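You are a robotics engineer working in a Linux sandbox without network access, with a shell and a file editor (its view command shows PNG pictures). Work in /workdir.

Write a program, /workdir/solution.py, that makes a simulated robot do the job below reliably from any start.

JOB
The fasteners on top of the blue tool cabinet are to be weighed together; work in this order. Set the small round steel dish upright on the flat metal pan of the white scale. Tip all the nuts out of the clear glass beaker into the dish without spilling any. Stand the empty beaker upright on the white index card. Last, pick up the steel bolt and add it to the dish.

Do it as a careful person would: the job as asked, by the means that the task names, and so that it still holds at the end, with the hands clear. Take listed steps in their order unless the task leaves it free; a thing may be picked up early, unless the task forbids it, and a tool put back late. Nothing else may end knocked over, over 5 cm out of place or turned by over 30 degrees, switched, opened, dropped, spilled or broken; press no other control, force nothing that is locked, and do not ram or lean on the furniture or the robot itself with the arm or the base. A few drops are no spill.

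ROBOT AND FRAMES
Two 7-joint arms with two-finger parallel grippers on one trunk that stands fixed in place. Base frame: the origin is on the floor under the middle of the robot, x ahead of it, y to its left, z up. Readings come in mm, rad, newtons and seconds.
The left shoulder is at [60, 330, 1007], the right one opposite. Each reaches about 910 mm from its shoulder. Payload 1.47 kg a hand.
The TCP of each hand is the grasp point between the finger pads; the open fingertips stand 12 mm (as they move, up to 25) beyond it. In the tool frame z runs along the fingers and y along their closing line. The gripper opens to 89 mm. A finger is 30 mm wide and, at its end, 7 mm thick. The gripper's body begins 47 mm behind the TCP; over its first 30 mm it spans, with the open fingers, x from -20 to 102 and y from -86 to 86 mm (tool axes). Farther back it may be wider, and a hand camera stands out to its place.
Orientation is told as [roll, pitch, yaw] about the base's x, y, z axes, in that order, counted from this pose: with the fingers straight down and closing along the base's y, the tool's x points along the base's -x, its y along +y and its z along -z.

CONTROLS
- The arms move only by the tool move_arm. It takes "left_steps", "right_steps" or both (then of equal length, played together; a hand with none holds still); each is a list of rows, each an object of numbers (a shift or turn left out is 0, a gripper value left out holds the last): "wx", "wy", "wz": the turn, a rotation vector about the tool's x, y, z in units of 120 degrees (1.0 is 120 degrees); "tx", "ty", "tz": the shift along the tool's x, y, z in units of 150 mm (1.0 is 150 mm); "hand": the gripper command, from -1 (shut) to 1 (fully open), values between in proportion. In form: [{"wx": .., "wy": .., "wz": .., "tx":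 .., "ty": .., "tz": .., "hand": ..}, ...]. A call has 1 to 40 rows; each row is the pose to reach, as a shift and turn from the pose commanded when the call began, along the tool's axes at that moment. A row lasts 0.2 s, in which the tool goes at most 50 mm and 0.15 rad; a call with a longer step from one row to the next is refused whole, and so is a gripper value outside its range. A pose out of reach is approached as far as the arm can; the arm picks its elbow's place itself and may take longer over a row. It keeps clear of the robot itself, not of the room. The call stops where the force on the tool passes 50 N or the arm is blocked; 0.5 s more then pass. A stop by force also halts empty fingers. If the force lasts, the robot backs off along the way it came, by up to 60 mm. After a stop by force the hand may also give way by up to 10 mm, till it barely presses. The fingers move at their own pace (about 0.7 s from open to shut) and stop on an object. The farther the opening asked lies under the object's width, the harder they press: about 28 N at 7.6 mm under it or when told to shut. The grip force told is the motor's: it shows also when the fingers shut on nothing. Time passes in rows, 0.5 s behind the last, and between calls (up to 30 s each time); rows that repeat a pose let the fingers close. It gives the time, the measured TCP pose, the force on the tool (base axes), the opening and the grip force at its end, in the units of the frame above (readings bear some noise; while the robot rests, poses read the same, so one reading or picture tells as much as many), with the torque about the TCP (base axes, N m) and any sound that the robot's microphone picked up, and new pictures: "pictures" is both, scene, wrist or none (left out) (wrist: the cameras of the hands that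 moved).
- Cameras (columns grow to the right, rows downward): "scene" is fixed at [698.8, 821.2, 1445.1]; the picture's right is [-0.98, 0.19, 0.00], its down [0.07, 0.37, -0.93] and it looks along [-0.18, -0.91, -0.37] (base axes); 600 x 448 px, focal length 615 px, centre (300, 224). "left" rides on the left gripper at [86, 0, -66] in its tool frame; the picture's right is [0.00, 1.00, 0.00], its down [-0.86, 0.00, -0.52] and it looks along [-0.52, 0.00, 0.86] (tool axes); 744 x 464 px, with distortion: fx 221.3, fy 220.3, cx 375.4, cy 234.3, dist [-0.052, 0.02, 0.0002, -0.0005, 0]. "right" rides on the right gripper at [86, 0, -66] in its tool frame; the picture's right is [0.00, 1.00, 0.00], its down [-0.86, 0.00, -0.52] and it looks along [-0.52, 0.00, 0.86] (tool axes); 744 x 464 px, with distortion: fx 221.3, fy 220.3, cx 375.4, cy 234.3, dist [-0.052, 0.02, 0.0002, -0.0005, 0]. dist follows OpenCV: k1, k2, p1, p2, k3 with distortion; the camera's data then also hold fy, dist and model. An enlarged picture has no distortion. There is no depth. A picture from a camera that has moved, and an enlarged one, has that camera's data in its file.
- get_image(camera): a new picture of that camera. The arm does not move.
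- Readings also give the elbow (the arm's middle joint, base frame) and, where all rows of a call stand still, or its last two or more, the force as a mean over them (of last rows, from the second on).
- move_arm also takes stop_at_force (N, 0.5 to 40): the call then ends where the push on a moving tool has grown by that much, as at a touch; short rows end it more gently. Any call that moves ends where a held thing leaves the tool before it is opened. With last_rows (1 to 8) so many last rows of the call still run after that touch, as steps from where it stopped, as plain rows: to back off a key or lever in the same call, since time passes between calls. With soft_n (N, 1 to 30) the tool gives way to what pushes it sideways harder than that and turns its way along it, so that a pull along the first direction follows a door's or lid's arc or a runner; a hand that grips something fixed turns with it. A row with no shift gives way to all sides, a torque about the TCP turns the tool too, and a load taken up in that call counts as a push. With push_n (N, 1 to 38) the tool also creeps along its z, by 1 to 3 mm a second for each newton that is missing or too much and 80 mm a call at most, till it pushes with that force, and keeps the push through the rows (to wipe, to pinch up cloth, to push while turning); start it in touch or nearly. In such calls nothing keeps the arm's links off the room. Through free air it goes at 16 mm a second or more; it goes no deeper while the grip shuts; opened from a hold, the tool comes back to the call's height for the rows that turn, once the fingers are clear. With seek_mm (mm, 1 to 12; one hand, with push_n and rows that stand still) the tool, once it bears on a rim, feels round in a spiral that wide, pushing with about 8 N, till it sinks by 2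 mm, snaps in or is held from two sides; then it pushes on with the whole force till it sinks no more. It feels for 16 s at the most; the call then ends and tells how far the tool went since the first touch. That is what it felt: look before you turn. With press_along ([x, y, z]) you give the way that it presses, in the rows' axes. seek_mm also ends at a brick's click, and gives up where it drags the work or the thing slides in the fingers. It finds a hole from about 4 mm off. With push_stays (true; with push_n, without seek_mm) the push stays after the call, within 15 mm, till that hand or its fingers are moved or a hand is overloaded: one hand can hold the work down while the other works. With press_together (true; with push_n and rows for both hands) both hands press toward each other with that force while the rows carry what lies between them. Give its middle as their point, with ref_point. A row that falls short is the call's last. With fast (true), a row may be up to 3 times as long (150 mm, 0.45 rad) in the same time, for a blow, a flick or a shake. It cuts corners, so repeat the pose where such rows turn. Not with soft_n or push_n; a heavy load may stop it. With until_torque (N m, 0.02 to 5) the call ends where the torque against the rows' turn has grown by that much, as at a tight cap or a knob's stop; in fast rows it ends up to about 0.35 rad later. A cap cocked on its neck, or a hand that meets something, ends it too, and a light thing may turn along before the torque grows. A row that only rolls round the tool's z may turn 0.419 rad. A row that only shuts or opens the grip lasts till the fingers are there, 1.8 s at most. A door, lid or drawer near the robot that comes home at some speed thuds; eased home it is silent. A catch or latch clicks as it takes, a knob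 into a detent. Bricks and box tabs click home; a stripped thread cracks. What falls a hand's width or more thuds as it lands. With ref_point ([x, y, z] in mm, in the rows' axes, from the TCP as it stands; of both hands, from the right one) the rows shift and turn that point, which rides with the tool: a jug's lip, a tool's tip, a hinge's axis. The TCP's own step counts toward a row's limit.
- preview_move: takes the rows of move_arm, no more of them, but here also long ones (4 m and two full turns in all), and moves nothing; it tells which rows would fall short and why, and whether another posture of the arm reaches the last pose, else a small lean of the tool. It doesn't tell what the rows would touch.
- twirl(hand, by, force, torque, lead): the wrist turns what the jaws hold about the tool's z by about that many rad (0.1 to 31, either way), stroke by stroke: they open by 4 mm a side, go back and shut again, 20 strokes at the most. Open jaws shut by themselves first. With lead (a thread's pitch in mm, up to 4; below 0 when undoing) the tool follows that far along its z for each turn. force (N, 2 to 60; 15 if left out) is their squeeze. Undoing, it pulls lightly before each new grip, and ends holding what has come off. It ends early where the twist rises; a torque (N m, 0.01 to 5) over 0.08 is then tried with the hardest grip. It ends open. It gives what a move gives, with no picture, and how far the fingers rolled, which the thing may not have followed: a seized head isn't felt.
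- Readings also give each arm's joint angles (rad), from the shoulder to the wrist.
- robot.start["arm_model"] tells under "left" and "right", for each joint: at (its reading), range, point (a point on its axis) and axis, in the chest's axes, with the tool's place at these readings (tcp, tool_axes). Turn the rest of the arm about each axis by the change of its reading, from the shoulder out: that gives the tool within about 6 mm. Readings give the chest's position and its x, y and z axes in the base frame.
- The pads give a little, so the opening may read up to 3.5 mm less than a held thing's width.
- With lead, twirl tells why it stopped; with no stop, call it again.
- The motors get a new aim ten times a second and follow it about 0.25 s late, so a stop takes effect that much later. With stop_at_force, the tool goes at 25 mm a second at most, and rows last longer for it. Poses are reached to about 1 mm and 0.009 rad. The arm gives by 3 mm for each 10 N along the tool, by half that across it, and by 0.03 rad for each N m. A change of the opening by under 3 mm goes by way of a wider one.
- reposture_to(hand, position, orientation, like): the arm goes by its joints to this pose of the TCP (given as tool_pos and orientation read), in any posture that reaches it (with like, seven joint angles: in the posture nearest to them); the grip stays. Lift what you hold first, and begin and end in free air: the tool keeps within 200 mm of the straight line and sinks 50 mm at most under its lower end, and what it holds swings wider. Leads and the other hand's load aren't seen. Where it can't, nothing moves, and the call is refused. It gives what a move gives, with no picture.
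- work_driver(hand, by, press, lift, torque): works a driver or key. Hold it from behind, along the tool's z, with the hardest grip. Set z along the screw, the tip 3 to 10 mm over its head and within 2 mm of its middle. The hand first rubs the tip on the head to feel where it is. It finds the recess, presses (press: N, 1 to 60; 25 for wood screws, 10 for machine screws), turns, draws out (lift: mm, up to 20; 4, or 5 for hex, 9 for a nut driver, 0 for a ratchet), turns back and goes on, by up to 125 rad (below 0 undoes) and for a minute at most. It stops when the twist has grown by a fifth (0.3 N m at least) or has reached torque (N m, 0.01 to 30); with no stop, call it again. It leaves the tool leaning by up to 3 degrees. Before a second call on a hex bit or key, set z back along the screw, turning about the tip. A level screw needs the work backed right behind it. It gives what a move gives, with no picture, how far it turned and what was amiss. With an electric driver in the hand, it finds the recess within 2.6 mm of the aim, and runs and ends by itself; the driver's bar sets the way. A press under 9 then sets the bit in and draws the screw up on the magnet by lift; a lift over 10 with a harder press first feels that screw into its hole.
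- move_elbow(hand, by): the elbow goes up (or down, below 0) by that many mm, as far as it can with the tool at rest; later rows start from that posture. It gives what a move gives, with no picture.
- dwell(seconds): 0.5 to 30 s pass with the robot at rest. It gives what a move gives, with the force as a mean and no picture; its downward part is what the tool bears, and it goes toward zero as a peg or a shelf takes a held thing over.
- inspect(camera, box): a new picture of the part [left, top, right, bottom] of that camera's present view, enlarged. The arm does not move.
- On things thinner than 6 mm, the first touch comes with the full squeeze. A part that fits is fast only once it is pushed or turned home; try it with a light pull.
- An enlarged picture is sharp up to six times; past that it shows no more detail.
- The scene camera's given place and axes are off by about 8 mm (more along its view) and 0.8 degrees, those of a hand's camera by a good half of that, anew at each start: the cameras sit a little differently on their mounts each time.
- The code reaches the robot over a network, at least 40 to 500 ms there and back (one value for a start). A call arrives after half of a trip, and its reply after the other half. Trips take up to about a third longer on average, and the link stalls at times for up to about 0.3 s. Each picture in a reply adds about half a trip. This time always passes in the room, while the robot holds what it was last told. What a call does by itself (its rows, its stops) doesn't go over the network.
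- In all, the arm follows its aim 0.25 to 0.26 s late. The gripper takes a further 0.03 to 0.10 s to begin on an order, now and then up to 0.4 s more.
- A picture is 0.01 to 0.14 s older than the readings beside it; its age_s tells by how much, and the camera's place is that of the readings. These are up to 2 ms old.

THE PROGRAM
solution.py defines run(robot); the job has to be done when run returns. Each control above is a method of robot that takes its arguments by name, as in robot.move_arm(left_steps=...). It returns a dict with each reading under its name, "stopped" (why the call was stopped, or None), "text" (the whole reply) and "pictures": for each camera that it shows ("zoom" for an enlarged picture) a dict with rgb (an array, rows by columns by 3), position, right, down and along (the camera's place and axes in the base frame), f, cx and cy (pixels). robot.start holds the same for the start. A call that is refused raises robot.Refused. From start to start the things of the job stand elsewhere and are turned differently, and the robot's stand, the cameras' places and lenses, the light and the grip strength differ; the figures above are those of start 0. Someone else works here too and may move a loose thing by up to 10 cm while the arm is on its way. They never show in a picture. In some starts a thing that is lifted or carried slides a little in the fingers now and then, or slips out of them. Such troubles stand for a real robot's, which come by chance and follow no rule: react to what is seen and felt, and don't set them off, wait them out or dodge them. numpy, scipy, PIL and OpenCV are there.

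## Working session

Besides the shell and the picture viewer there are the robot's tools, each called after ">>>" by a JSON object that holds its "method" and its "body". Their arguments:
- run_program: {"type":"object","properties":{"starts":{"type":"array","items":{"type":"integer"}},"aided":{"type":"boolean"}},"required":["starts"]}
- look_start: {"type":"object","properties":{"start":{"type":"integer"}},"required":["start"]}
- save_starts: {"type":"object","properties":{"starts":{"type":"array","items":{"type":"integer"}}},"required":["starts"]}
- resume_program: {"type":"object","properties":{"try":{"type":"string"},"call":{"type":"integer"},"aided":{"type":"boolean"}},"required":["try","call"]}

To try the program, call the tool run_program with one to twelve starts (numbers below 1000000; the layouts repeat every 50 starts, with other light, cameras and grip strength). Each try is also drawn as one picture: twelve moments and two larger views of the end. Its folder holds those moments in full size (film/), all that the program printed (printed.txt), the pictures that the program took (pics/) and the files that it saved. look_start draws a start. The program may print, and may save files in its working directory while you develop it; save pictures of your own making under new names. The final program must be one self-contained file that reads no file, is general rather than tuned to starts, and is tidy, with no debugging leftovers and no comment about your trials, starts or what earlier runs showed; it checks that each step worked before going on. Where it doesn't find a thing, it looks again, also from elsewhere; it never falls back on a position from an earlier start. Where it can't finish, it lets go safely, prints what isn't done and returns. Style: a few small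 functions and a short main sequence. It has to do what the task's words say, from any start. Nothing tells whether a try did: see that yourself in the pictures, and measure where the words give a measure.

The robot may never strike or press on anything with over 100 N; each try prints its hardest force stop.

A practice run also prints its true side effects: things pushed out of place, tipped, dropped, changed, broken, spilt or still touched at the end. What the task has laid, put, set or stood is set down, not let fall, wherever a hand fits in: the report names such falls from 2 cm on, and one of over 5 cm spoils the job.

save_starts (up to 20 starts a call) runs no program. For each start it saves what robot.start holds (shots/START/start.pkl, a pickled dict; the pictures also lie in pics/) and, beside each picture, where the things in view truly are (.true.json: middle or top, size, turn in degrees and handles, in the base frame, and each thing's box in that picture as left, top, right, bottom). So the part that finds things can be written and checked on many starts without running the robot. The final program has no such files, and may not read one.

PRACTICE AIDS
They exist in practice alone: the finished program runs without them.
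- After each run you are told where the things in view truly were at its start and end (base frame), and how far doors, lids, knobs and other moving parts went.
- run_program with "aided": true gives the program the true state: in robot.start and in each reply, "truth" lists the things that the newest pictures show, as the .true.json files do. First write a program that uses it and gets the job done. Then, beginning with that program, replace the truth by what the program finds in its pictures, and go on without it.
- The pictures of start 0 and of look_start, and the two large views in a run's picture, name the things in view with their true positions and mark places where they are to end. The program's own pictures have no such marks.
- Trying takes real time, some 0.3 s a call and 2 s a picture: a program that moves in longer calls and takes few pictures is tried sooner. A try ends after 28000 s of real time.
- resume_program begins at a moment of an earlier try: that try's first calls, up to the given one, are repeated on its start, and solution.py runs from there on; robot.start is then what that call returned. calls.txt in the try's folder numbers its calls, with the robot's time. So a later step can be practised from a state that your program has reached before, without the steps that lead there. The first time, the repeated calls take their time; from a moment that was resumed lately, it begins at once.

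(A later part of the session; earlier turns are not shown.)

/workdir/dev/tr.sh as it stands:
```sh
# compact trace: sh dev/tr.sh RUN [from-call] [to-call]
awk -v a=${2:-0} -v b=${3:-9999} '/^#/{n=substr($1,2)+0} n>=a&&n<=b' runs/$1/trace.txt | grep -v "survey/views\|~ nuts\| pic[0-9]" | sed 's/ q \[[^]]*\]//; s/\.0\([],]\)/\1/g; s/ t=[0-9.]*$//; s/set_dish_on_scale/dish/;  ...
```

>>> {"method": "run_program", "body": {"starts": [50,51,52,53,54,55,56,57,58,59,60,61], "aided": true}}

```text
start 50: the program ran to its end; ended at 331 s after 145 calls; force stops 0; side effects: none; picture: runs/010_start50/film.png
truly, at the start (base frame, mm): steel parts dish middle [716.0, -197.0, 981.0], turned -59.0 degrees; bench scale pan top [647.0, 190.0, 1030.0], turned -90.0 degrees; lab beaker middle [567.0, -112.0, 1007.0], turned 90.0 degrees; card top [526.0, -225.0, 962.0], turned -1.0 degrees; bolt middle [488.0, -80.0, 969.0], turned -113.0 degrees; nut dish top [716.0, -197.0, 974.0], turned -59.0 degrees; index card middle [526.0, -225.0, 961.0], turned -177.0 degrees
truly, at the end (base frame, mm): steel parts dish middle [642.0, 181.0, 1051.0], turned -15.0 degrees; bench scale pan top [647.0, 190.0, 1030.0], turned -90.0 degrees; lab beaker middle [522.0, -225.0, 1010.0], turned 64.0 degrees; nut middle [641.0, 148.0, 1048.0], turned -51.0 degrees; nut middle [621.0, 143.0, 1052.0], turned -146.0 degrees; nut middle [605.0, 146.0, 1048.0], turned 86.0 degrees; nut middle [641.0, 179.0, 1048.0], turned -49.0 degrees; card top [526.0, -225.0, 962.0], turned -1.0 degrees; bolt middle [643.0, 179.0, 1059.0], turned -65.0 degrees; nut dish top [642.0, 181.0, 1044.0], turned -15.0 degrees; insulating tape middle [298.0, -540.0, 869.0], turned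 -90.0 degrees; tester power switch middle [526.0, -555.0, 910.0], turned to -30.0 degrees (shut -30.0, open 30.0); marker pen middle [268.0, -750.0, 869.0], turned -82.0 degrees; tester mode dial middle [526.0, -647.0, 910.0], turned to -66.0 degrees (shut -66.0, open 66.0); cell tester plug middle [586.0, -445.0, 916.0], turned -90.0 degrees
truly, parts that move: tester power switch turns from -30 (shut) to 30 (open) degrees: -30 at the start, -30 to -30 on the way, -30 at the end; tester mode dial turns from -66 (shut) to 66 (open) degrees: -66 at the start, -66 to -66 on the way, -66 at the end; scale power key slides from 0 (shut) to 2 (open) mm: -0 at the start, -0 to -0 on the way, -0 at the end; scale tare key slides from 0 (shut) to 2 (open) mm: -0 at the start, -0 to -0 on the way, -0 at the end; top tool cabinet drawer slides from 0 (shut) to 375 (open) mm: 0 at the start, 0 to 0 on the way, 0 at the end; first aid cabinet door turns from 0 (shut) to 105 (open) degrees: 0 at the start, 0 to 0 on the way, 0 at the end; second tool cabinet drawer slides from 0 (shut) to 375 (open) mm: 0 at the start, 0 to 0 on the way, 0 at the end; third tool cabinet drawer slides from 0 (shut) to 375 (open) mm: 0 at the start, 0 to 0 on the way, 0 at the end
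Looking again: the dish is not between the fingers

start 51: the program ran to its end; ended at 256 s after 114 calls; force stops 0; side effects: none; picture: runs/010_start51/film.png
truly, at the start (base frame, mm): steel parts dish middle [760.0, -27.0, 981.0], turned 134.0 degrees; bench scale pan top [681.0, 240.0, 1030.0], turned -90.0 degrees; lab beaker middle [601.0, -62.0, 1007.0], turned 90.0 degrees; card top [499.0, -148.0, 962.0], turned 87.0 degrees; bolt middle [519.0, 75.0, 969.0], turned -128.0 degrees; nut dish top [760.0, -27.0, 974.0], turned 134.0 degrees; index card middle [499.0, -148.0, 961.0], turned -89.0 degrees
truly, at the end (base frame, mm): steel parts dish middle [681.0, 242.0, 1051.0], turned 168.0 degrees; bench scale pan top [681.0, 240.0, 1030.0], turned -90.0 degrees; lab beaker middle [498.0, -150.0, 1010.0], turned 65.0 degrees; nut middle [657.0, 268.0, 1048.0], turned 92.0 degrees; nut middle [680.0, 228.0, 1048.0], turned -63.0 degrees; nut middle [684.0, 266.0, 1048.0], turned -15.0 degrees; nut middle [720.0, 244.0, 1048.0], turned -15.0 degrees; card top [499.0, -148.0, 962.0], turned 86.0 degrees; bolt middle [691.0, 243.0, 1057.0], turned -124.0 degrees; nut dish top [681.0, 242.0, 1044.0], turned 168.0 degrees; insulating tape middle [298.0, -490.0, 869.0], turned -90.0 degrees; marker pen middle [268.0, -700.0, 869.0], turned -82.0 degrees; tester power switch middle [526.0, -505.0, 910.0], turned to -30.0 degrees (shut -30.0, open 30.0); tester mode dial middle [526.0, -597.0, 910.0], turned to -66.0 degrees (shut -66.0, open 66.0); tester start button middle [531.0, -675.0, 910.0], slid to -0.0 (shut 0.0, open 4.0)
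truly, parts that move: tester power switch turns from -30 (shut) to 30 (open) degrees: -30 at the start, -30 to -30 on the way, -30 at the end; tester mode dial turns from -66 (shut) to 66 (open) degrees: -66 at the start, -66 to -66 on the way, -66 at the end; tester start button slides from 0 (shut) to 4 (open) mm: -0 at the start, -0 to -0 on the way, -0 at the end; scale power key slides from 0 (shut) to 2 (open) mm: -0 at the start, -0 to -0 on the way, -0 at the end; scale tare key slides from 0 (shut) to 2 (open) mm: -0 at the start, -0 to -0 on the way, -0 at the end; top tool cabinet drawer slides from 0 (shut) to 375 (open) mm: 0 at the start, 0 to 0 on the way, 0 at the end; first aid cabinet door turns from 0 (shut) to 105 (open) degrees: 0 at the start, 0 to 0 on the way, 0 at the end; second tool cabinet drawer slides from 0 (shut) to 375 (open) mm: 0 at the start, 0 to 0 on the way, 0 at the end

start 52: the program ran to its end; ended at 527 s after 249 calls; force stops 0; side effects: none; picture: runs/010_start52/film.png
truly, at the start (base frame, mm): steel parts dish middle [665.0, -70.0, 981.0], turned 90.0 degrees; bench scale pan top [565.0, 190.0, 1030.0], turned -90.0 degrees; lab beaker middle [485.0, -112.0, 1007.0], turned 90.0 degrees; card top [704.0, -219.0, 962.0], turned -167.0 degrees; bolt middle [500.0, -18.0, 969.0], turned -130.0 degrees; nut dish top [665.0, -70.0, 974.0], turned 90.0 degrees; bench scale middle [597.0, 190.0, 995.0], turned 90.0 degrees
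truly, at the end (base frame, mm): steel parts dish middle [565.0, 191.0, 1051.0], turned 111.0 degrees; bench scale pan top [565.0, 190.0, 1030.0], turned -90.0 degrees; lab beaker middle [703.0, -221.0, 1010.0], turned 86.0 degrees; nut middle [558.0, 215.0, 1048.0], turned -100.0 degrees; nut middle [550.0, 203.0, 1056.0], turned -79.0 degrees; nut middle [552.0, 190.0, 1048.0], turned -29.0 degrees; nut middle [595.0, 206.0, 1052.0], turned 10.0 degrees; card top [704.0, -219.0, 962.0], turned -167.0 degrees; bolt middle [569.0, 198.0, 1053.0], turned -98.0 degrees; nut dish top [565.0, 191.0, 1044.0], turned 111.0 degrees; insulating tape middle [298.0, -540.0, 869.0], turned -90.0 degrees; tester power switch middle [526.0, -555.0, 910.0], turned to -30.0 degrees (shut -30.0, open 30.0); marker pen middle [268.0, -750.0, 869.0], turned -82.0 degrees; tester mode dial middle [527.0, -647.0, 910.0], turned to -66.0 degrees (shut -66.0, open 66.0); cell tester plug middle [586.0, -445.0, 916.0], turned -90.0 degrees
truly, parts that move: tester power switch turns from -30 (shut) to 30 (open) degrees: -30 at the start, -30 to -30 on the way, -30 at the end; tester mode dial turns from -66 (shut) to 66 (open) degrees: -66 at the start, -66 to -66 on the way, -66 at the end; scale power key slides from 0 (shut) to 2 (open) mm: -0 at the start, -0 to -0 on the way, -0 at the end; scale tare key slides from 0 (shut) to 2 (open) mm: -0 at the start, -0 to -0 on the way, -0 at the end; top tool cabinet drawer slides from 0 (shut) to 375 (open) mm: 0 at the start, 0 to 0 on the way, 0 at the end; first aid cabinet door turns from 0 (shut) to 105 (open) degrees: 0 at the start, 0 to 0 on the way, 0 at the end; second tool cabinet drawer slides from 0 (shut) to 375 (open) mm: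 0 at the start, 0 to 0 on the way, 0 at the end; third tool cabinet drawer slides from 0 (shut) to 375 (open) mm: 0 at the start, 0 to 0 on the way, 0 at the end
Looking again: the dish is not between the fingers
Looking again: no clear way on with the beaker in hand
Looking again: no clear way on with the beaker in hand
Looking again: the bolt is no longer where it was

start 53: the program ran to its end; ended at 421 s after 201 calls; force stops 0; side effects: none; picture: runs/010_start53/film.png
truly, at the start (base frame, mm): steel parts dish middle [753.0, -231.0, 981.0], turned 99.0 degrees; bench scale pan top [637.0, 140.0, 1030.0], turned -90.0 degrees; lab beaker middle [557.0, -162.0, 1007.0], turned 90.0 degrees; card top [528.0, -58.0, 962.0], turned 7.0 degrees; bolt middle [455.0, 45.0, 969.0], turned -98.0 degrees; nut dish top [753.0, -231.0, 974.0], turned 99.0 degrees; index card middle [528.0, -58.0, 961.0], turned -169.0 degrees
truly, at the end (base frame, mm): steel parts dish middle [636.0, 137.0, 1051.0], turned 135.0 degrees; bench scale pan top [637.0, 140.0, 1030.0], turned -90.0 degrees; lab beaker middle [526.0, -59.0, 1010.0], turned 85.0 degrees; nut middle [661.0, 94.0, 1048.0], turned 39.0 degrees; nut middle [613.0, 93.0, 1048.0], turned 147.0 degrees; nut middle [649.0, 143.0, 1048.0], turned 9.0 degrees; nut middle [614.0, 138.0, 1048.0], turned 87.0 degrees; card top [528.0, -58.0, 962.0], turned 7.0 degrees; bolt middle [629.0, 139.0, 1051.0], turned -110.0 degrees; nut dish top [636.0, 137.0, 1044.0], turned 135.0 degrees; insulating tape middle [248.0, -590.0, 869.0], turned -90.0 degrees; tester power switch middle [476.0, -605.0, 910.0], turned to -30.0 degrees (shut -30.0, open 30.0); cell tester plug middle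 [536.0, -495.0, 916.0], turned -90.0 degrees; tester mode dial middle [476.0, -697.0, 910.0], turned to -66.0 degrees (shut -66.0, open 66.0)
truly, parts that move: tester power switch turns from -30 (shut) to 30 (open) degrees: -30 at the start, -30 to -30 on the way, -30 at the end; tester mode dial turns from -66 (shut) to 66 (open) degrees: -66 at the start, -66 to -66 on the way, -66 at the end; scale power key slides from 0 (shut) to 2 (open) mm: -0 at the start, -0 to -0 on the way, -0 at the end; scale tare key slides from 0 (shut) to 2 (open) mm: -0 at the start, -0 to -0 on the way, -0 at the end; top tool cabinet drawer slides from 0 (shut) to 375 (open) mm: 0 at the start, 0 to 0 on the way, 0 at the end; first aid cabinet door turns from 0 (shut) to 105 (open) degrees: 0 at the start, 0 to 0 on the way, 0 at the end; second tool cabinet drawer slides from 0 (shut) to 375 (open) mm: 0 at the start, 0 to 0 on the way, 0 at the end; third tool cabinet drawer slides from 0 (shut) to 375 (open) mm: 0 at the start, 0 to 0 on the way, 0 at the end
Looking again: the dish is no longer where it was
Looking again: the dish is no longer where it was

start 54: the program ran to its end; ended at 340 s after 130 calls; force stops 0; side effects: beaker tipped; picture: runs/010_start54/film.png
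truly, at the start (base frame, mm): steel parts dish middle [774.0, 41.0, 981.0], turned 86.0 degrees; bench scale pan top [608.0, 278.0, 1031.0], turned -90.0 degrees; lab beaker middle [528.0, -24.0, 1007.0], turned 90.0 degrees; card top [685.0, -122.0, 962.0], turned 161.0 degrees; bolt middle [515.0, -100.0, 969.0], turned -143.0 degrees; nut dish top [774.0, 41.0, 974.0], turned 86.0 degrees; bench scale middle [640.0, 278.0, 996.0], turned 90.0 degrees
truly, at the end (base frame, mm): steel parts dish middle [603.0, 277.0, 1052.0], turned 118.0 degrees; bench scale pan top [608.0, 278.0, 1031.0], turned -90.0 degrees; lab beaker middle [657.0, -125.0, 996.0], turned 78.0 degrees; nut middle [630.0, 236.0, 1049.0], turned 11.0 degrees; nut middle [608.0, 242.0, 1049.0], turned 121.0 degrees; nut middle [605.0, 277.0, 1053.0], turned -43.0 degrees; card top [679.0, -124.0, 962.0], turned 162.0 degrees; bolt middle [515.0, -100.0, 969.0], turned -143.0 degrees; nut dish top [603.0, 277.0, 1045.0], turned 118.0 degrees; insulating tape middle [298.0, -490.0, 869.0], turned -90.0 degrees; marker pen middle [268.0, -700.0, 869.0], turned -82.0 degrees; tester power switch middle [526.0, -505.0, 910.0], turned to -30.0 degrees (shut -30.0, open 30.0); tester mode dial middle [527.0, -597.0, 910.0], turned to -66.0 degrees (shut -66.0, open 66.0); tester start button middle [531.0, -675.0, 910.0], slid to -0.0 (shut 0.0, open 4.0)
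truly, parts that move: tester power switch turns from -30 (shut) to 30 (open) degrees: -30 at the start, -30 to -30 on the way, -30 at the end; tester mode dial turns from -66 (shut) to 66 (open) degrees: -66 at the start, -66 to -66 on the way, -66 at the end; tester start button slides from 0 (shut) to 4 (open) mm: -0 at the start, -0 to -0 on the way, -0 at the end; scale power key slides from 0 (shut) to 2 (open) mm: -0 at the start, -0 to -0 on the way, -0 at the end; scale tare key slides from 0 (shut) to 2 (open) mm: -0 at the start, -0 to -0 on the way, -0 at the end; top tool cabinet drawer slides from 0 (shut) to 375 (open) mm: 0 at the start, 0 to 0 on the way, 0 at the end; first aid cabinet door turns from 0 (shut) to 105 (open) degrees: 0 at the start, 0 to 0 on the way, 0 at the end; second tool cabinet drawer slides from 0 (shut) to 375 (open) mm: 0 at the start, 0 to 0 on the way, 0 at the end
Looking again: the beaker is not to be seen where it should be
Giving up: the beaker was not found
Not done: stand beaker on card
Not done: add bolt

start 55: the program ran to its end; ended at 325 s after 140 calls; force stops 0; side effects: none; picture: runs/010_start55/film.png
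truly, at the start (base frame, mm): steel parts dish middle [713.0, -65.0, 981.0], turned -6.0 degrees; bench scale pan top [662.0, 190.0, 1030.0], turned -90.0 degrees; lab beaker middle [582.0, -112.0, 1007.0], turned 90.0 degrees; card top [527.0, -236.0, 962.0], turned 148.0 degrees; bolt middle [589.0, 9.0, 969.0], turned 38.0 degrees; nut dish top [713.0, -65.0, 974.0], turned -6.0 degrees; index card middle [527.0, -236.0, 961.0], turned -28.0 degrees
truly, at the end (base frame, mm): steel parts dish middle [661.0, 189.0, 1051.0], turned -7.0 degrees; bench scale pan top [662.0, 190.0, 1030.0], turned -90.0 degrees; lab beaker middle [526.0, -236.0, 1010.0], turned 62.0 degrees; nut middle [664.0, 172.0, 1048.0], turned -102.0 degrees; nut middle [676.0, 210.0, 1048.0], turned -82.0 degrees; nut middle [613.0, 200.0, 1048.0], turned 147.0 degrees; nut middle [635.0, 147.0, 1052.0], turned 72.0 degrees; card top [527.0, -236.0, 962.0], turned 148.0 degrees; bolt middle [657.0, 197.0, 1056.0], turned 59.0 degrees; nut dish top [661.0, 189.0, 1044.0], turned -7.0 degrees; insulating tape middle [298.0, -540.0, 869.0], turned -90.0 degrees; tester power switch middle [526.0, -555.0, 910.0], turned to -30.0 degrees (shut -30.0, open 30.0); marker pen middle [268.0, -750.0, 869.0], turned -82.0 degrees; tester mode dial middle [527.0, -647.0, 910.0], turned to -66.0 degrees (shut -66.0, open 66.0); cell tester plug middle [586.0, -445.0, 916.0], turned -90.0 degrees
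truly, parts that move: tester power switch turns from -30 (shut) to 30 (open) degrees: -30 at the start, -30 to -30 on the way, -30 at the end; tester mode dial turns from -66 (shut) to 66 (open) degrees: -66 at the start, -66 to -66 on the way, -66 at the end; scale power key slides from 0 (shut) to 2 (open) mm: -0 at the start, -0 to -0 on the way, -0 at the end; scale tare key slides from 0 (shut) to 2 (open) mm: -0 at the start, -0 to -0 on the way, -0 at the end; top tool cabinet drawer slides from 0 (shut) to 375 (open) mm: 0 at the start, 0 to 0 on the way, 0 at the end; first aid cabinet door turns from 0 (shut) to 105 (open) degrees: 0 at the start, 0 to 0 on the way, 0 at the end; second tool cabinet drawer slides from 0 (shut) to 375 (open) mm: 0 at the start, 0 to 0 on the way, 0 at the end; third tool cabinet drawer slides from 0 (shut) to 375 (open) mm: 0 at the start, 0 to 0 on the way, 0 at the end
Looking again: the bolt is no longer where it was

start 56: the program ran to its end; ended at 282 s after 114 calls; force stops 0; side effects: none; picture: runs/010_start56/film.png
truly, at the start (base frame, mm): steel parts dish middle [788.0, -154.0, 981.0], turned -144.0 degrees; bench scale pan top [676.0, 190.0, 1030.0], turned -90.0 degrees; lab beaker middle [596.0, -112.0, 1007.0], turned 90.0 degrees; card top [502.0, -136.0, 962.0], turned 84.0 degrees; bolt middle [586.0, -31.0, 969.0], turned 9.0 degrees; nut dish top [788.0, -154.0, 974.0], turned -144.0 degrees; index card middle [502.0, -136.0, 961.0], turned -92.0 degrees
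truly, at the end (base frame, mm): steel parts dish middle [666.0, 183.0, 1051.0], turned -119.0 degrees; bench scale pan top [676.0, 190.0, 1030.0], turned -90.0 degrees; lab beaker middle [500.0, -137.0, 1010.0], turned 68.0 degrees; nut middle [619.0, 182.0, 1048.0], turned -51.0 degrees; nut middle [666.0, 187.0, 1048.0], turned -3.0 degrees; nut middle [651.0, 142.0, 1048.0], turned -50.0 degrees; nut middle [683.0, 155.0, 1048.0], turned 148.0 degrees; card top [502.0, -136.0, 962.0], turned 84.0 degrees; bolt middle [666.0, 185.0, 1059.0], turned 52.0 degrees; nut dish top [666.0, 183.0, 1044.0], turned -119.0 degrees; insulating tape middle [298.0, -540.0, 869.0], turned -90.0 degrees; tester power switch middle [526.0, -555.0, 910.0], turned to -30.0 degrees (shut -30.0, open 30.0); marker pen middle [268.0, -750.0, 869.0], turned -82.0 degrees; tester mode dial middle [527.0, -647.0, 910.0], turned to -66.0 degrees (shut -66.0, open 66.0); cell tester plug middle [586.0, -445.0, 916.0], turned -90.0 degrees
truly, parts that move: tester power switch turns from -30 (shut) to 30 (open) degrees: -30 at the start, -30 to -30 on the way, -30 at the end; tester mode dial turns from -66 (shut) to 66 (open) degrees: -66 at the start, -66 to -66 on the way, -66 at the end; scale power key slides from 0 (shut) to 2 (open) mm: -0 at the start, -0 to -0 on the way, -0 at the end; scale tare key slides from 0 (shut) to 2 (open) mm: -0 at the start, -0 to -0 on the way, -0 at the end; top tool cabinet drawer slides from 0 (shut) to 375 (open) mm: 0 at the start, 0 to 0 on the way, 0 at the end; first aid cabinet door turns from 0 (shut) to 105 (open) degrees: 0 at the start, 0 to 0 on the way, 0 at the end; second tool cabinet drawer slides from 0 (shut) to 375 (open) mm: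 0 at the start, 0 to 0 on the way, 0 at the end; third tool cabinet drawer slides from 0 (shut) to 375 (open) mm: 0 at the start, 0 to 0 on the way, 0 at the end

start 57: the program ran to its end; ended at 340 s after 138 calls; force stops 0; side effects: none; picture: runs/010_start57/film.png
truly, at the start (base frame, mm): steel parts dish middle [428.0, -603.0, 981.0], turned 32.0 degrees; bench scale pan top [625.0, -305.0, 1031.0], turned -135.0 degrees; lab beaker middle [362.0, -455.0, 1007.0], turned 45.0 degrees; card top [245.0, -550.0, 962.0], turned -118.0 degrees; bolt middle [412.0, -357.0, 969.0], turned 130.0 degrees; nut dish top [428.0, -603.0, 974.0], turned 32.0 degrees
truly, at the end (base frame, mm): steel parts dish middle [629.0, -304.0, 1052.0], turned 78.0 degrees; bench scale pan top [625.0, -305.0, 1031.0], turned -135.0 degrees; lab beaker middle [244.0, -549.0, 1010.0], turned -2.0 degrees; nut middle [652.0, -287.0, 1049.0], turned -73.0 degrees; nut middle [677.0, -296.0, 1053.0], turned 101.0 degrees; nut middle [652.0, -264.0, 1053.0], turned -98.0 degrees; nut middle [595.0, -301.0, 1053.0], turned -29.0 degrees; card top [245.0, -550.0, 962.0], turned -118.0 degrees; bolt middle [628.0, -302.0, 1054.0], turned 154.0 degrees; nut dish top [629.0, -304.0, 1045.0], turned 78.0 degrees; index card middle [245.0, -550.0, 961.0], turned 66.0 degrees; top tool cabinet drawer middle [452.0, -424.0, 872.0], slid to 0.0 (shut 0.0, open 375.0); cell tester plug middle [135.0, -764.0, 916.0], turned -135.0 degrees
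truly, parts that move: top tool cabinet drawer slides from 0 (shut) to 375 (open) mm: 0 at the start, 0 to 0 on the way, 0 at the end; scale power key slides from 0 (shut) to 2 (open) mm: -0 at the start, -0 to -0 on the way, -0 at the end; scale tare key slides from 0 (shut) to 2 (open) mm: -0 at the start, -0 to -0 on the way, -0 at the end; second tool cabinet drawer slides from 0 (shut) to 375 (open) mm: 0 at the start, 0 to 0 on the way, 0 at the end; first aid cabinet door turns from 0 (shut) to 105 (open) degrees: 0 at the start, 0 to 0 on the way, 0 at the end; tester power switch turns from -30 (shut) to 30 (open) degrees: -30 at the start, -30 to -30 on the way, -30 at the end; third tool cabinet drawer slides from 0 (shut) to 375 (open) mm: 0 at the start, 0 to 0 on the way, 0 at the end; fourth tool cabinet drawer slides from 0 (shut) to 375 (open) mm: 0 at the start, 0 to 0 on the way, 0 at the end
Looking again: the dish is no longer where it was

start 58: the program ran to its end; ended at 260 s after 114 calls; force stops 0; side effects: none; picture: runs/010_start58/film.png
truly, at the start (base frame, mm): steel parts dish middle [810.0, -131.0, 981.0], turned -124.0 degrees; bench scale pan top [713.0, 190.0, 1031.0], turned -90.0 degrees; lab beaker middle [633.0, -112.0, 1007.0], turned 90.0 degrees; card top [633.0, -230.0, 962.0], turned -94.0 degrees; bolt middle [537.0, 127.0, 969.0], turned -133.0 degrees; nut dish top [810.0, -131.0, 974.0], turned -124.0 degrees; index card middle [633.0, -230.0, 961.0], turned 90.0 degrees
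truly, at the end (base frame, mm): steel parts dish middle [710.0, 186.0, 1052.0], turned -115.0 degrees; bench scale pan top [713.0, 190.0, 1031.0], turned -90.0 degrees; lab beaker middle [633.0, -232.0, 1010.0], turned 71.0 degrees; nut middle [732.0, 146.0, 1049.0], turned -178.0 degrees; nut middle [693.0, 134.0, 1053.0], turned -15.0 degrees; nut middle [713.0, 132.0, 1053.0], turned 37.0 degrees; nut middle [707.0, 146.0, 1049.0], turned 33.0 degrees; card top [633.0, -230.0, 962.0], turned -94.0 degrees; bolt middle [708.0, 187.0, 1053.0], turned -153.0 degrees; nut dish top [710.0, 186.0, 1045.0], turned -115.0 degrees; insulating tape middle [298.0, -540.0, 869.0], turned -90.0 degrees; tester power switch middle [526.0, -555.0, 910.0], turned to -30.0 degrees (shut -30.0, open 30.0); marker pen middle [268.0, -750.0, 869.0], turned -82.0 degrees; tester mode dial middle [527.0, -647.0, 910.0], turned to -66.0 degrees (shut -66.0, open 66.0); cell tester plug middle [586.0, -445.0, 916.0], turned -90.0 degrees
truly, parts that move: tester power switch turns from -30 (shut) to 30 (open) degrees: -30 at the start, -30 to -30 on the way, -30 at the end; tester mode dial turns from -66 (shut) to 66 (open) degrees: -66 at the start, -66 to -66 on the way, -66 at the end; top tool cabinet drawer slides from 0 (shut) to 375 (open) mm: 0 at the start, 0 to 0 on the way, 0 at the end; scale power key slides from 0 (shut) to 2 (open) mm: -0 at the start, -0 to -0 on the way, -0 at the end; scale tare key slides from 0 (shut) to 2 (open) mm: -0 at the start, -0 to -0 on the way, -0 at the end; first aid cabinet door turns from 0 (shut) to 105 (open) degrees: 0 at the start, 0 to 0 on the way, 0 at the end; second tool cabinet drawer slides from 0 (shut) to 375 (open) mm: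 0 at the start, 0 to 0 on the way, 0 at the end; third tool cabinet drawer slides from 0 (shut) to 375 (open) mm: 0 at the start, 0 to 0 on the way, 0 at the end

start 59: the program ran to its end; ended at 251 s after 114 calls; force stops 0; side effects: none; picture: runs/010_start59/film.png
truly, at the start (base frame, mm): steel parts dish middle [713.0, -86.0, 981.0], turned -134.0 degrees; bench scale pan top [638.0, 190.0, 1030.0], turned -90.0 degrees; lab beaker middle [558.0, -112.0, 1007.0], turned 90.0 degrees; card top [539.0, -238.0, 962.0], turned 76.0 degrees; bolt middle [519.0, 14.0, 969.0], turned 40.0 degrees; nut dish top [713.0, -86.0, 974.0], turned -134.0 degrees; index card middle [539.0, -238.0, 961.0], turned -100.0 degrees
truly, at the end (base frame, mm): steel parts dish middle [636.0, 187.0, 1051.0], turned -146.0 degrees; bench scale pan top [638.0, 190.0, 1030.0], turned -90.0 degrees; lab beaker middle [539.0, -239.0, 1010.0], turned 64.0 degrees; nut middle [650.0, 201.0, 1052.0], turned -131.0 degrees; nut middle [633.0, 186.0, 1048.0], turned 118.0 degrees; nut middle [631.0, 134.0, 1048.0], turned -20.0 degrees; nut middle [680.0, 209.0, 1048.0], turned -126.0 degrees; card top [539.0, -238.0, 962.0], turned 76.0 degrees; bolt middle [634.0, 186.0, 1059.0], turned 78.0 degrees; nut dish top [636.0, 187.0, 1044.0], turned -146.0 degrees; insulating tape middle [298.0, -540.0, 869.0], turned -90.0 degrees; tester power switch middle [526.0, -555.0, 910.0], turned to -30.0 degrees (shut -30.0, open 30.0); marker pen middle [268.0, -750.0, 869.0], turned -82.0 degrees; tester mode dial middle [526.0, -647.0, 910.0], turned to -66.0 degrees (shut -66.0, open 66.0); cell tester plug middle [586.0, -445.0, 916.0], turned -90.0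 degrees
truly, parts that move: tester power switch turns from -30 (shut) to 30 (open) degrees: -30 at the start, -30 to -30 on the way, -30 at the end; tester mode dial turns from -66 (shut) to 66 (open) degrees: -66 at the start, -66 to -66 on the way, -66 at the end; scale power key slides from 0 (shut) to 2 (open) mm: -0 at the start, -0 to -0 on the way, -0 at the end; scale tare key slides from 0 (shut) to 2 (open) mm: -0 at the start, -0 to -0 on the way, -0 at the end; top tool cabinet drawer slides from 0 (shut) to 375 (open) mm: 0 at the start, 0 to 0 on the way, 0 at the end; first aid cabinet door turns from 0 (shut) to 105 (open) degrees: 0 at the start, 0 to 0 on the way, 0 at the end; second tool cabinet drawer slides from 0 (shut) to 375 (open) mm: 0 at the start, 0 to 0 on the way, 0 at the end; third tool cabinet drawer slides from 0 (shut) to 375 (open) mm: 0 at the start, 0 to 0 on the way, 0 at the end

start 60: the program ran to its end; ended at 254 s after 114 calls; force stops 0; side effects: none; picture: runs/010_start60/film.png
truly, at the start (base frame, mm): steel parts dish middle [766.0, -212.0, 981.0], turned 135.0 degrees; bench scale pan top [645.0, 190.0, 1030.0], turned -90.0 degrees; lab beaker middle [565.0, -112.0, 1007.0], turned 90.0 degrees; card top [475.0, -64.0, 962.0], turned 86.0 degrees; bolt middle [423.0, 106.0, 969.0], turned 105.0 degrees; nut dish top [766.0, -212.0, 974.0], turned 135.0 degrees; index card middle [475.0, -64.0, 961.0], turned -90.0 degrees; top tool cabinet drawer middle [519.0, 20.0, 872.0], slid to 0.0 (shut 0.0, open 375.0)
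truly, at the end (base frame, mm): steel parts dish middle [637.0, 192.0, 1051.0], turned 177.0 degrees; bench scale pan top [645.0, 190.0, 1030.0], turned -90.0 degrees; lab beaker middle [473.0, -66.0, 1010.0], turned 98.0 degrees; nut middle [630.0, 228.0, 1048.0], turned -60.0 degrees; nut middle [688.0, 197.0, 1048.0], turned -33.0 degrees; nut middle [630.0, 160.0, 1048.0], turned -63.0 degrees; nut middle [670.0, 206.0, 1048.0], turned -3.0 degrees; card top [475.0, -64.0, 962.0], turned 86.0 degrees; bolt middle [641.0, 191.0, 1053.0], turned 121.0 degrees; nut dish top [637.0, 192.0, 1044.0], turned 177.0 degrees; insulating tape middle [248.0, -540.0, 869.0], turned -90.0 degrees; tester power switch middle [476.0, -555.0, 910.0], turned to -30.0 degrees (shut -30.0, open 30.0); tester mode dial middle [477.0, -647.0, 910.0], turned to -66.0 degrees (shut -66.0, open 66.0); cell tester plug middle [536.0, -445.0, 916.0], turned -90.0 degrees; marker pen middle [218.0, -750.0, 869.0], turned -82.0 degrees; tester start button middle [481.0, -725.0, 910.0], slid to -0.0 (shut 0.0, open 4.0)
truly, parts that move: top tool cabinet drawer slides from 0 (shut) to 375 (open) mm: 0 at the start, 0 to 0 on the way, 0 at the end; tester power switch turns from -30 (shut) to 30 (open) degrees: -30 at the start, -30 to -30 on the way, -30 at the end; tester mode dial turns from -66 (shut) to 66 (open) degrees: -66 at the start, -66 to -66 on the way, -66 at the end; tester start button slides from 0 (shut) to 4 (open) mm: -0 at the start, -0 to -0 on the way, -0 at the end; scale power key slides from 0 (shut) to 2 (open) mm: -0 at the start, -0 to -0 on the way, -0 at the end; scale tare key slides from 0 (shut) to 2 (open) mm: -0 at the start, -0 to -0 on the way, -0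 at the end; first aid cabinet door turns from 0 (shut) to 105 (open) degrees: 0 at the start, 0 to 0 on the way, 0 at the end; second tool cabinet drawer slides from 0 (shut) to 375 (open) mm: 0 at the start, 0 to 0 on the way, 0 at the end

start 61: the program ran to its end; ended at 266 s after 115 calls; force stops 0; side effects: none; picture: runs/010_start61/film.png
truly, at the start (base frame, mm): steel parts dish middle [683.0, -246.0, 981.0], turned -154.0 degrees; bench scale pan top [570.0, 140.0, 1030.0], turned -90.0 degrees; lab beaker middle [490.0, -162.0, 1007.0], turned 90.0 degrees; card top [490.0, -280.0, 962.0], turned -94.0 degrees; bolt middle [675.0, -92.0, 969.0], turned -139.0 degrees; nut dish top [683.0, -246.0, 974.0], turned -154.0 degrees; bench scale middle [602.0, 140.0, 995.0], turned 90.0 degrees; index card middle [490.0, -280.0, 961.0], turned 90.0 degrees
truly, at the end (base frame, mm): steel parts dish middle [566.0, 137.0, 1051.0], turned -113.0 degrees; bench scale pan top [570.0, 140.0, 1030.0], turned -90.0 degrees; lab beaker middle [488.0, -279.0, 1010.0], turned 55.0 degrees; nut middle [579.0, 112.0, 1048.0], turned 24.0 degrees; nut middle [546.0, 122.0, 1048.0], turned -7.0 degrees; nut middle [576.0, 92.0, 1048.0], turned -67.0 degrees; nut middle [555.0, 137.0, 1048.0], turned 25.0 degrees; card top [490.0, -280.0, 962.0], turned -94.0 degrees; bolt middle [574.0, 128.0, 1052.0], turned -130.0 degrees; nut dish top [566.0, 137.0, 1044.0], turned -113.0 degrees; insulating tape middle [298.0, -590.0, 869.0], turned -90.0 degrees; index card middle [490.0, -280.0, 961.0], turned 90.0 degrees; tester power switch middle [526.0, -605.0, 910.0], turned to -30.0 degrees (shut -30.0, open 30.0); cell tester plug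 middle [586.0, -495.0, 916.0], turned -90.0 degrees; tester mode dial middle [527.0, -697.0, 910.0], turned to -66.0 degrees (shut -66.0, open 66.0); marker pen middle [268.0, -800.0, 869.0], turned -82.0 degrees
truly, parts that move: tester power switch turns from -30 (shut) to 30 (open) degrees: -30 at the start, -30 to -30 on the way, -30 at the end; tester mode dial turns from -66 (shut) to 66 (open) degrees: -66 at the start, -66 to -66 on the way, -66 at the end; scale power key slides from 0 (shut) to 2 (open) mm: -0 at the start, -0 to -0 on the way, -0 at the end; scale tare key slides from 0 (shut) to 2 (open) mm: -0 at the start, -0 to -0 on the way, -0 at the end; top tool cabinet drawer slides from 0 (shut) to 375 (open) mm: 0 at the start, 0 to 0 on the way, 0 at the end; first aid cabinet door turns from 0 (shut) to 105 (open) degrees: 0 at the start, 0 to 0 on the way, 0 at the end; second tool cabinet drawer slides from 0 (shut) to 375 (open) mm: 0 at the start, 0 to 0 on the way, 0 at the end; third tool cabinet drawer slides from 0 (shut) to 375 (open) mm: 0 at the start, 0 to 0 on the way, 0 at the end
```

```bash
cd /workdir && sh dev/tr.sh 010_start54 36 82 | cut -c1-135; grep "^#" runs/010_start54/trace.txt | grep "stand" | cut -c1-200 | tail -12
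```

```text
#36 99.0 dish/set_down l [558, 215.6, 1109.8] F [0.1, -0.2, -2.7] w 5.7  
  ~ dish [603, 276, 1084] yaw 118.0 tilt 0
#37 103.4 dish/set_down l [558.1, 216.1, 1077.3] F [-0.1, 0.5, -1.4] w 5.7 TOUCH 
  ~ dish [603, 277, 1052] yaw 118.0 tilt 1
#38 105.0 dish/set_down/grip l [558.4, 217.2, 1077.1] F [-0.2, 0.1, -0.4] w 33.8  
#39 107.6 dish/set_down l [504.6, 210, 1151.7] F [-0.4, -0.3, 0.1] w 33.8  
  find dish n=1 0.82 [604, 279, 1030] yaw 0 err 2 
#41 109.9 pour_nuts/pick_up/rise l [505.2, 209.1, 1179.5] F [-0.6, 0.2, 0.5] w 33.8  
  plan beaker y=330 cost 29 [[1, 33, 26, 57], [33]]
  plan beaker y=-330 cost 60 [[-1, 57, 40, -18], [-52]]
#42 132.1 pour_nuts/pick_up/bring/take_posture l [437.7, -27.3, 1179.7] F [0.1, 0.5, 0.2] w 33.8  
#43 134.1 pour_nuts/pick_up/approach l [440.2, -28.4, 1053.1] F [-0.8, 1, 0] w 88.9  
  find beaker n=1 0.67 [527, -23, 960] yaw 0 err 1 
#45 136.6 pour_nuts/pick_up/approach l [471.1, -26.8, 1040.2] F [0.3, 0.4, 0.8] w 88.9  
  find beaker n=1 0.70 [527, -23, 960] yaw 0 err 1 
#47 139.6 pour_nuts/pick_up/approach l [494.2, -25.7, 1032] F [-0.7, 0, 0.4] w 88.9  
  find beaker n=1 0.66 [527, -22, 960] yaw 0 err 2 
#49 142.5 pour_nuts/pick_up/approach l [513.4, -23.7, 1024.2] F [-0.6, 0.1, 0.1] w 88.9  
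#50 144.2 pour_nuts/pick_up/approach l [523.3, -22.9, 1022] F [-0.1, -0.1, 0.2] w 88.9  
  find beaker n=1 0.73 [528, -24, 960] yaw 0 err 0 
#52 147.2 pour_nuts/pick_up/grip l [523.1, -22.8, 1022.1] F [-0.5, -0.3, 0.1] w 72.7  
#53 150.2 pour_nuts/pick_up l [523.8, -24.5, 1152.1] F [-0.2, -0.4, -1] w 72.7  
  ~ beaker [528, -28, 1089] yaw 82.0 tilt 4
  hold beaker 0.43 change [0, 0, 0] [0, 0, 0] foot [529, -24, 1090] tilt 0
#55 155.3 pour_nuts/carry_along l [543.6, 256.2, 1150.1] F [-1.5, -1.5, 1.7] w 72.0  
  ~ beaker [520, 232, 1101] yaw 129.0 tilt 50
#56 158.5 pour_nuts l [527.6, 284.6, 1156.3] F [-0.1, -0.2, -1.7] w 71.6  
  ~ beaker [470, 276, 1140] yaw 104.0 tilt 89
  hold beaker 0.20 change [0, 0, 0] [0, 0, 0] foot [488, 291, 1109] tilt 45
  find dish n=1 0.91 [603, 277, 1030] yaw 0 err 0 
#58 162.8 pour_nuts l [558.6, 329.2, 1142.2] F [0.2, 0.2, -1.2] w 71.6  
  ~ beaker [512, 365, 1156] yaw 52.0 tilt 117
  hold beaker 0.36 change [0, 0, 0] [0, 0, 0] foot [525, 377, 1122] tilt 75
  find dish n=1 0.91 [602, 276, 1030] yaw 0 err 1 
#60 165.4 pour_nuts l [560, 327.7, 1142.1] F [-0.3, 0.7, -1.4] w 71.6  
#61 168.2 pour_nuts l [581.6, 330.3, 1125.4] F [-0.8, 0.4, -1.2] w 71.6  
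  ~ beaker [552, 374, 1154] yaw 27.0 tilt 131
#62 174.2 pour_nuts l [595.7, 324.2, 1130.8] F [1.1, 0.5, -1.1] w 71.6  
  ~ beaker [580, 367, 1170] yaw 8.0 tilt 143
#63 177.2 pour_nuts l [605.2, 312.8, 1130.4] F [0.2, 0.2, -0.6] w 71.6  
  ~ beaker [599, 345, 1181] yaw -7.0 tilt 158
#64 182.8 pour_nuts l [526.6, 281.7, 1159.8] F [-0.8, 0, -0.6] w 71.6  
  ~ beaker [469, 274, 1144] yaw 103.0 tilt 89
  hold beaker 0.32 change [0, 0, 0] [0, 0, 0] foot [486, 289, 1113] tilt 45
  nut 0.25
#66 185.9 pour_nuts l [528.6, 259.9, 1160.1] F [0.4, 0.2, -1.5] w 71.6  
  ~ beaker [485, 237, 1125] yaw 121.0 tilt 70
  hold beaker 0.33 change [0, 0, 0] [0, 0, 0] foot [506, 259, 1102] tilt 25
  nut 0.38
#68 189.0 pour_nuts l [541.6, 253.8, 1148.9] F [-1, -0.8, 1.2] w 71.6  
  ~ beaker [519, 230, 1099] yaw 129.0 tilt 49
#69 194.0 stand/carry_along l [561.4, -114.5, 1152.2] F [-0.6, 0.7, -1.1] w 71.6  
  ~ beaker [529, -110, 1102] yaw 74.0 tilt 48
  hold beaker 0.40 change [0, 0, 0] [0, 0, 0] foot [567, -115, 1090] tilt 0
  find card n=1 0.93 [686, -123, 960] yaw -15 err 2 
#71 200.8 stand/set_down l [681.8, -123.4, 1050.5] F [0.8, -0.1, 0.4] w 71.6  
  ~ beaker [640, -118, 1010] yaw 77.0 tilt 65
  ~ card [678, -121, 970] yaw 162.0 tilt None
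#72 202.6 stand/set_down l [680.8, -124.7, 1046.7] F [0.6, -0.1, 1] w 71.6 TOUCH 
  ~ beaker [637, -119, 1008] yaw 78.0 tilt 69
  ~ card [672, -122, 970] yaw 162.0 tilt None
#73 204.0 stand/set_down/grip l [681, -123.5, 1047] F [1.3, 1, 0.2] w 89.0  
#74 206.2 stand/set_down l [597, -118.9, 1051.4] F [0, 0, -0.4] w 89.0  
  ~ beaker [657, -125, 996] yaw 78.0 tilt 89
  ~ card [679, -124, 962] yaw 162.0 tilt None
  find beaker n=1 0.35 [712, -128, 960] yaw 0 err 55 NOT FOUND
>>> Looking again: the beaker is not to be seen where it should be
#76 210.0 free_hands/rise l [459.4, -3.5, 1178.1] F [0.5, -0.2, 0.2] w 89.0  
#69 194.0 stand_beaker_on_card/carry_along l [561.4, -114.5, 1152.2] F [-0.6, 0.7, -1.1] w 71.6 q [-1.1, -0.8, 1.6, 1.8, -0.3, 0.3, 1.1]  
#70 pic25 stand_beaker_on_card/review_hold left f=212
#71 200.8 stand_beaker_on_card/set_down l [681.8, -123.4, 1050.5] F [0.8, -0.1, 0.4] w 71.6 q [-1.6, -1.0, 1.9, 1.6, -0.1, 0.1, 1.1]  
#72 202.6 stand_beaker_on_card/set_down l [680.8, -124.7, 1046.7] F [0.6, -0.1, 1.0] w 71.6 q [-1.6, -1.0, 1.9, 1.6, -0.1, 0.1, 1.1] TOUCH 
#73 204.0 stand_beaker_on_card/set_down/grip l [681.0, -123.5, 1047.0] F [1.3, 1.0, 0.2] w 89.0 q [-1.6, -1.0, 1.9, 1.6, -0.1, 0.1, 1.1]  
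#74 206.2 stand_beaker_on_card/set_down l [597.0, -118.9, 1051.4] F [0.0, 0.0, -0.4] w 89.0 q [-1.3, -1.0, 1.7, 1.9, -0.1, 0.1, 1.2]  
#75 pic26 stand_beaker_on_card left f=212
```

View /workdir/runs/010_start54/film.png

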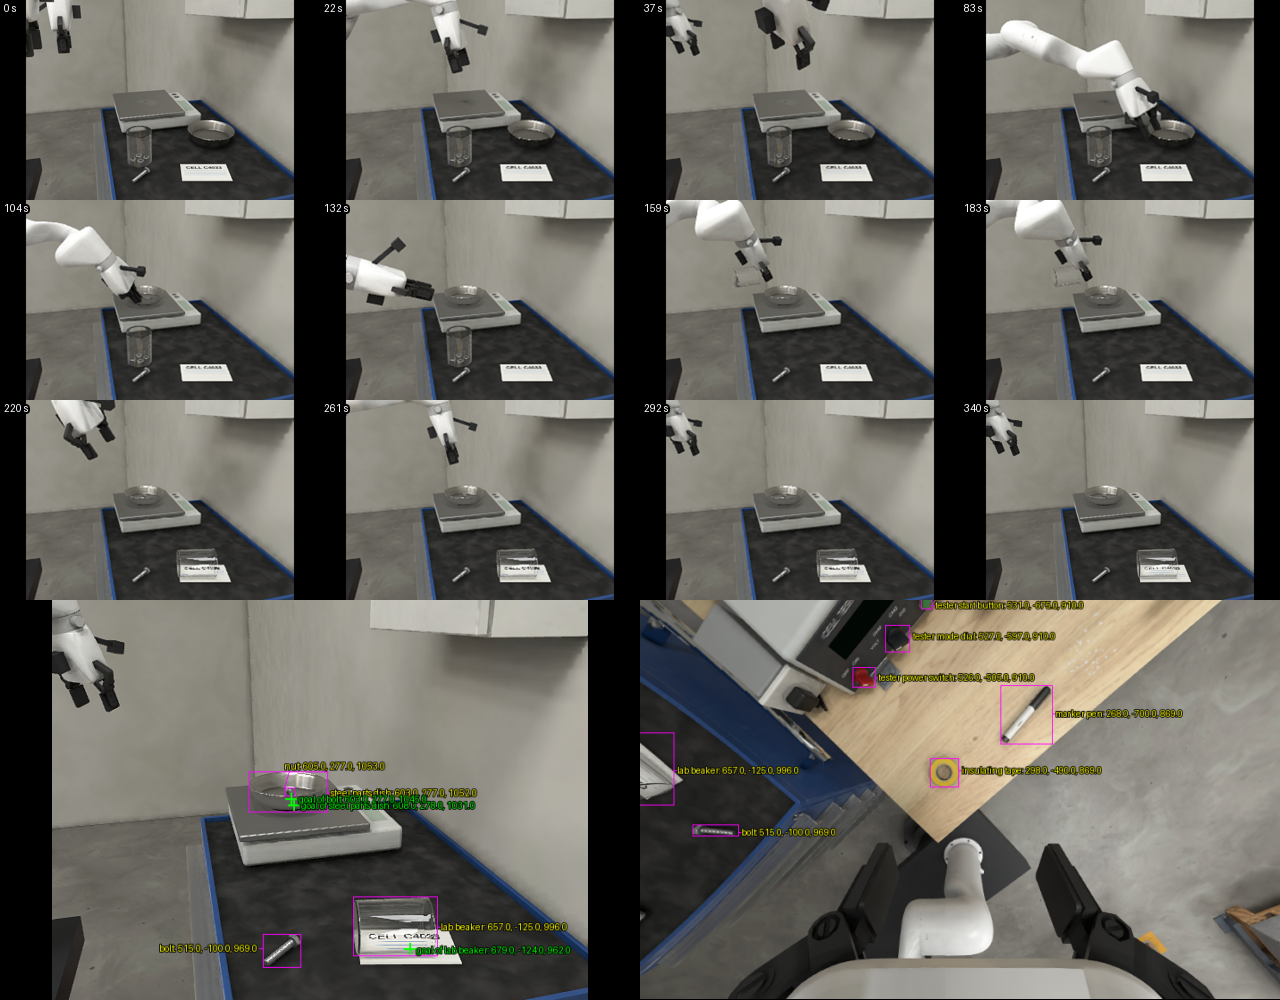

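```bash
cd /workdir && cat dev/lab.py dev/show.py; grep " pic" runs/010_start54/trace.txt | sed -n 16,27p | cut -c1-80; python3 dev/show.py 010_start54 3 500 "[19,20,21,22,24,25]"
```

```text
import sys,pickle,glob,os,time,re
sys.path.insert(0,'/workdir/dev')
for f in os.environ.get('PARTS','a_geometry b_plan').split(): exec(open(f'/workdir/parts/{f}.py').read())
np.set_printoptions(precision=1,suppress=True,linewidth=200)
from show import load,rgb,sheet
RUNS=sorted(os.path.basename(os.path.dirname(p)) for p in glob.glob('/workdir/runs/*/log.pkl') if not re.search('/00[34]_',p))
def data(e): return dict(e['pic'],rgb=rgb(e))
def true_pose(e,name):
    t=e['truth'].get(name)
    if t is None: return None
    c=t.get('centre') or t['top']
    z={'card':960,'pan':1030}.get(name) or t['foot_top_z'][0]
    return shift(c[0],c[1],z)@turn(Z,{'dish':0,'beaker':0,'pan':t['yaw']+90}.get(name,t['yaw']))
import sys,pickle,cv2,numpy as np
def load(run):
    L=pickle.load(open(f'/workdir/runs/{run}/log.pkl','rb'))
    return L
def rgb(e):
    r=e['pic']['rgb']
    return r if r.ndim==3 else cv2.imdecode(r,1)
def sheet(ims,cols,w,out='/tmp/m.png',labels=None):
    ims=[cv2.resize(i,(w,int(i.shape[0]*w/i.shape[1])),interpolation=cv2.INTER_AREA) for i in ims]
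    h=max(i.shape[0] for i in ims)
    S=np.zeros((h*((len(ims)+cols-1)//cols),w*cols,3),np.uint8)
    for k,i in enumerate(ims):
        i=i.copy()
        if labels: cv2.putText(i,labels[k],(3,14),0,0.45,(255,255,0),1)
        S[h*(k//cols):h*(k//cols)+i.shape[0],w*(k%cols):w*(k%cols+1)]=i
    cv2.imwrite(out,S[...,::-1])
if __name__=='__main__':
    L=load(sys.argv[1]); idx=eval(sys.argv[4])
    sheet([rgb(L[i]) for i in idx],int(sys.argv[2]),int(sys.argv[3]),labels=[f"{i} {L[i]['cam'][0]} {L[i]['tag'][:30]} {rgb(L[i]).shape[:2]}" for i in idx])
#40 pic15 set_dish_on_scale left f=212
#44 pic16 pour_nuts/pick_up/approach left f=212
#46 pic17 pour_nuts/pick_up/approach left f=212
#48 pic18 pour_nuts/pick_up/approach left f=212
#51 pic19 pour_nuts/pick_up/approach left f=212
#54 pic20 pour_nuts/review_hold left f=212
#57 pic21 pour_nuts/review_hold left f=212
#59 pic22 pour_nuts/review_hold left f=212
#65 pic23 pour_nuts/review_hold left f=212
#67 pic24 pour_nuts/review_hold left f=212
#70 pic25 stand_beaker_on_card/review_hold left f=212
#75 pic26 stand_beaker_on_card left f=212
```

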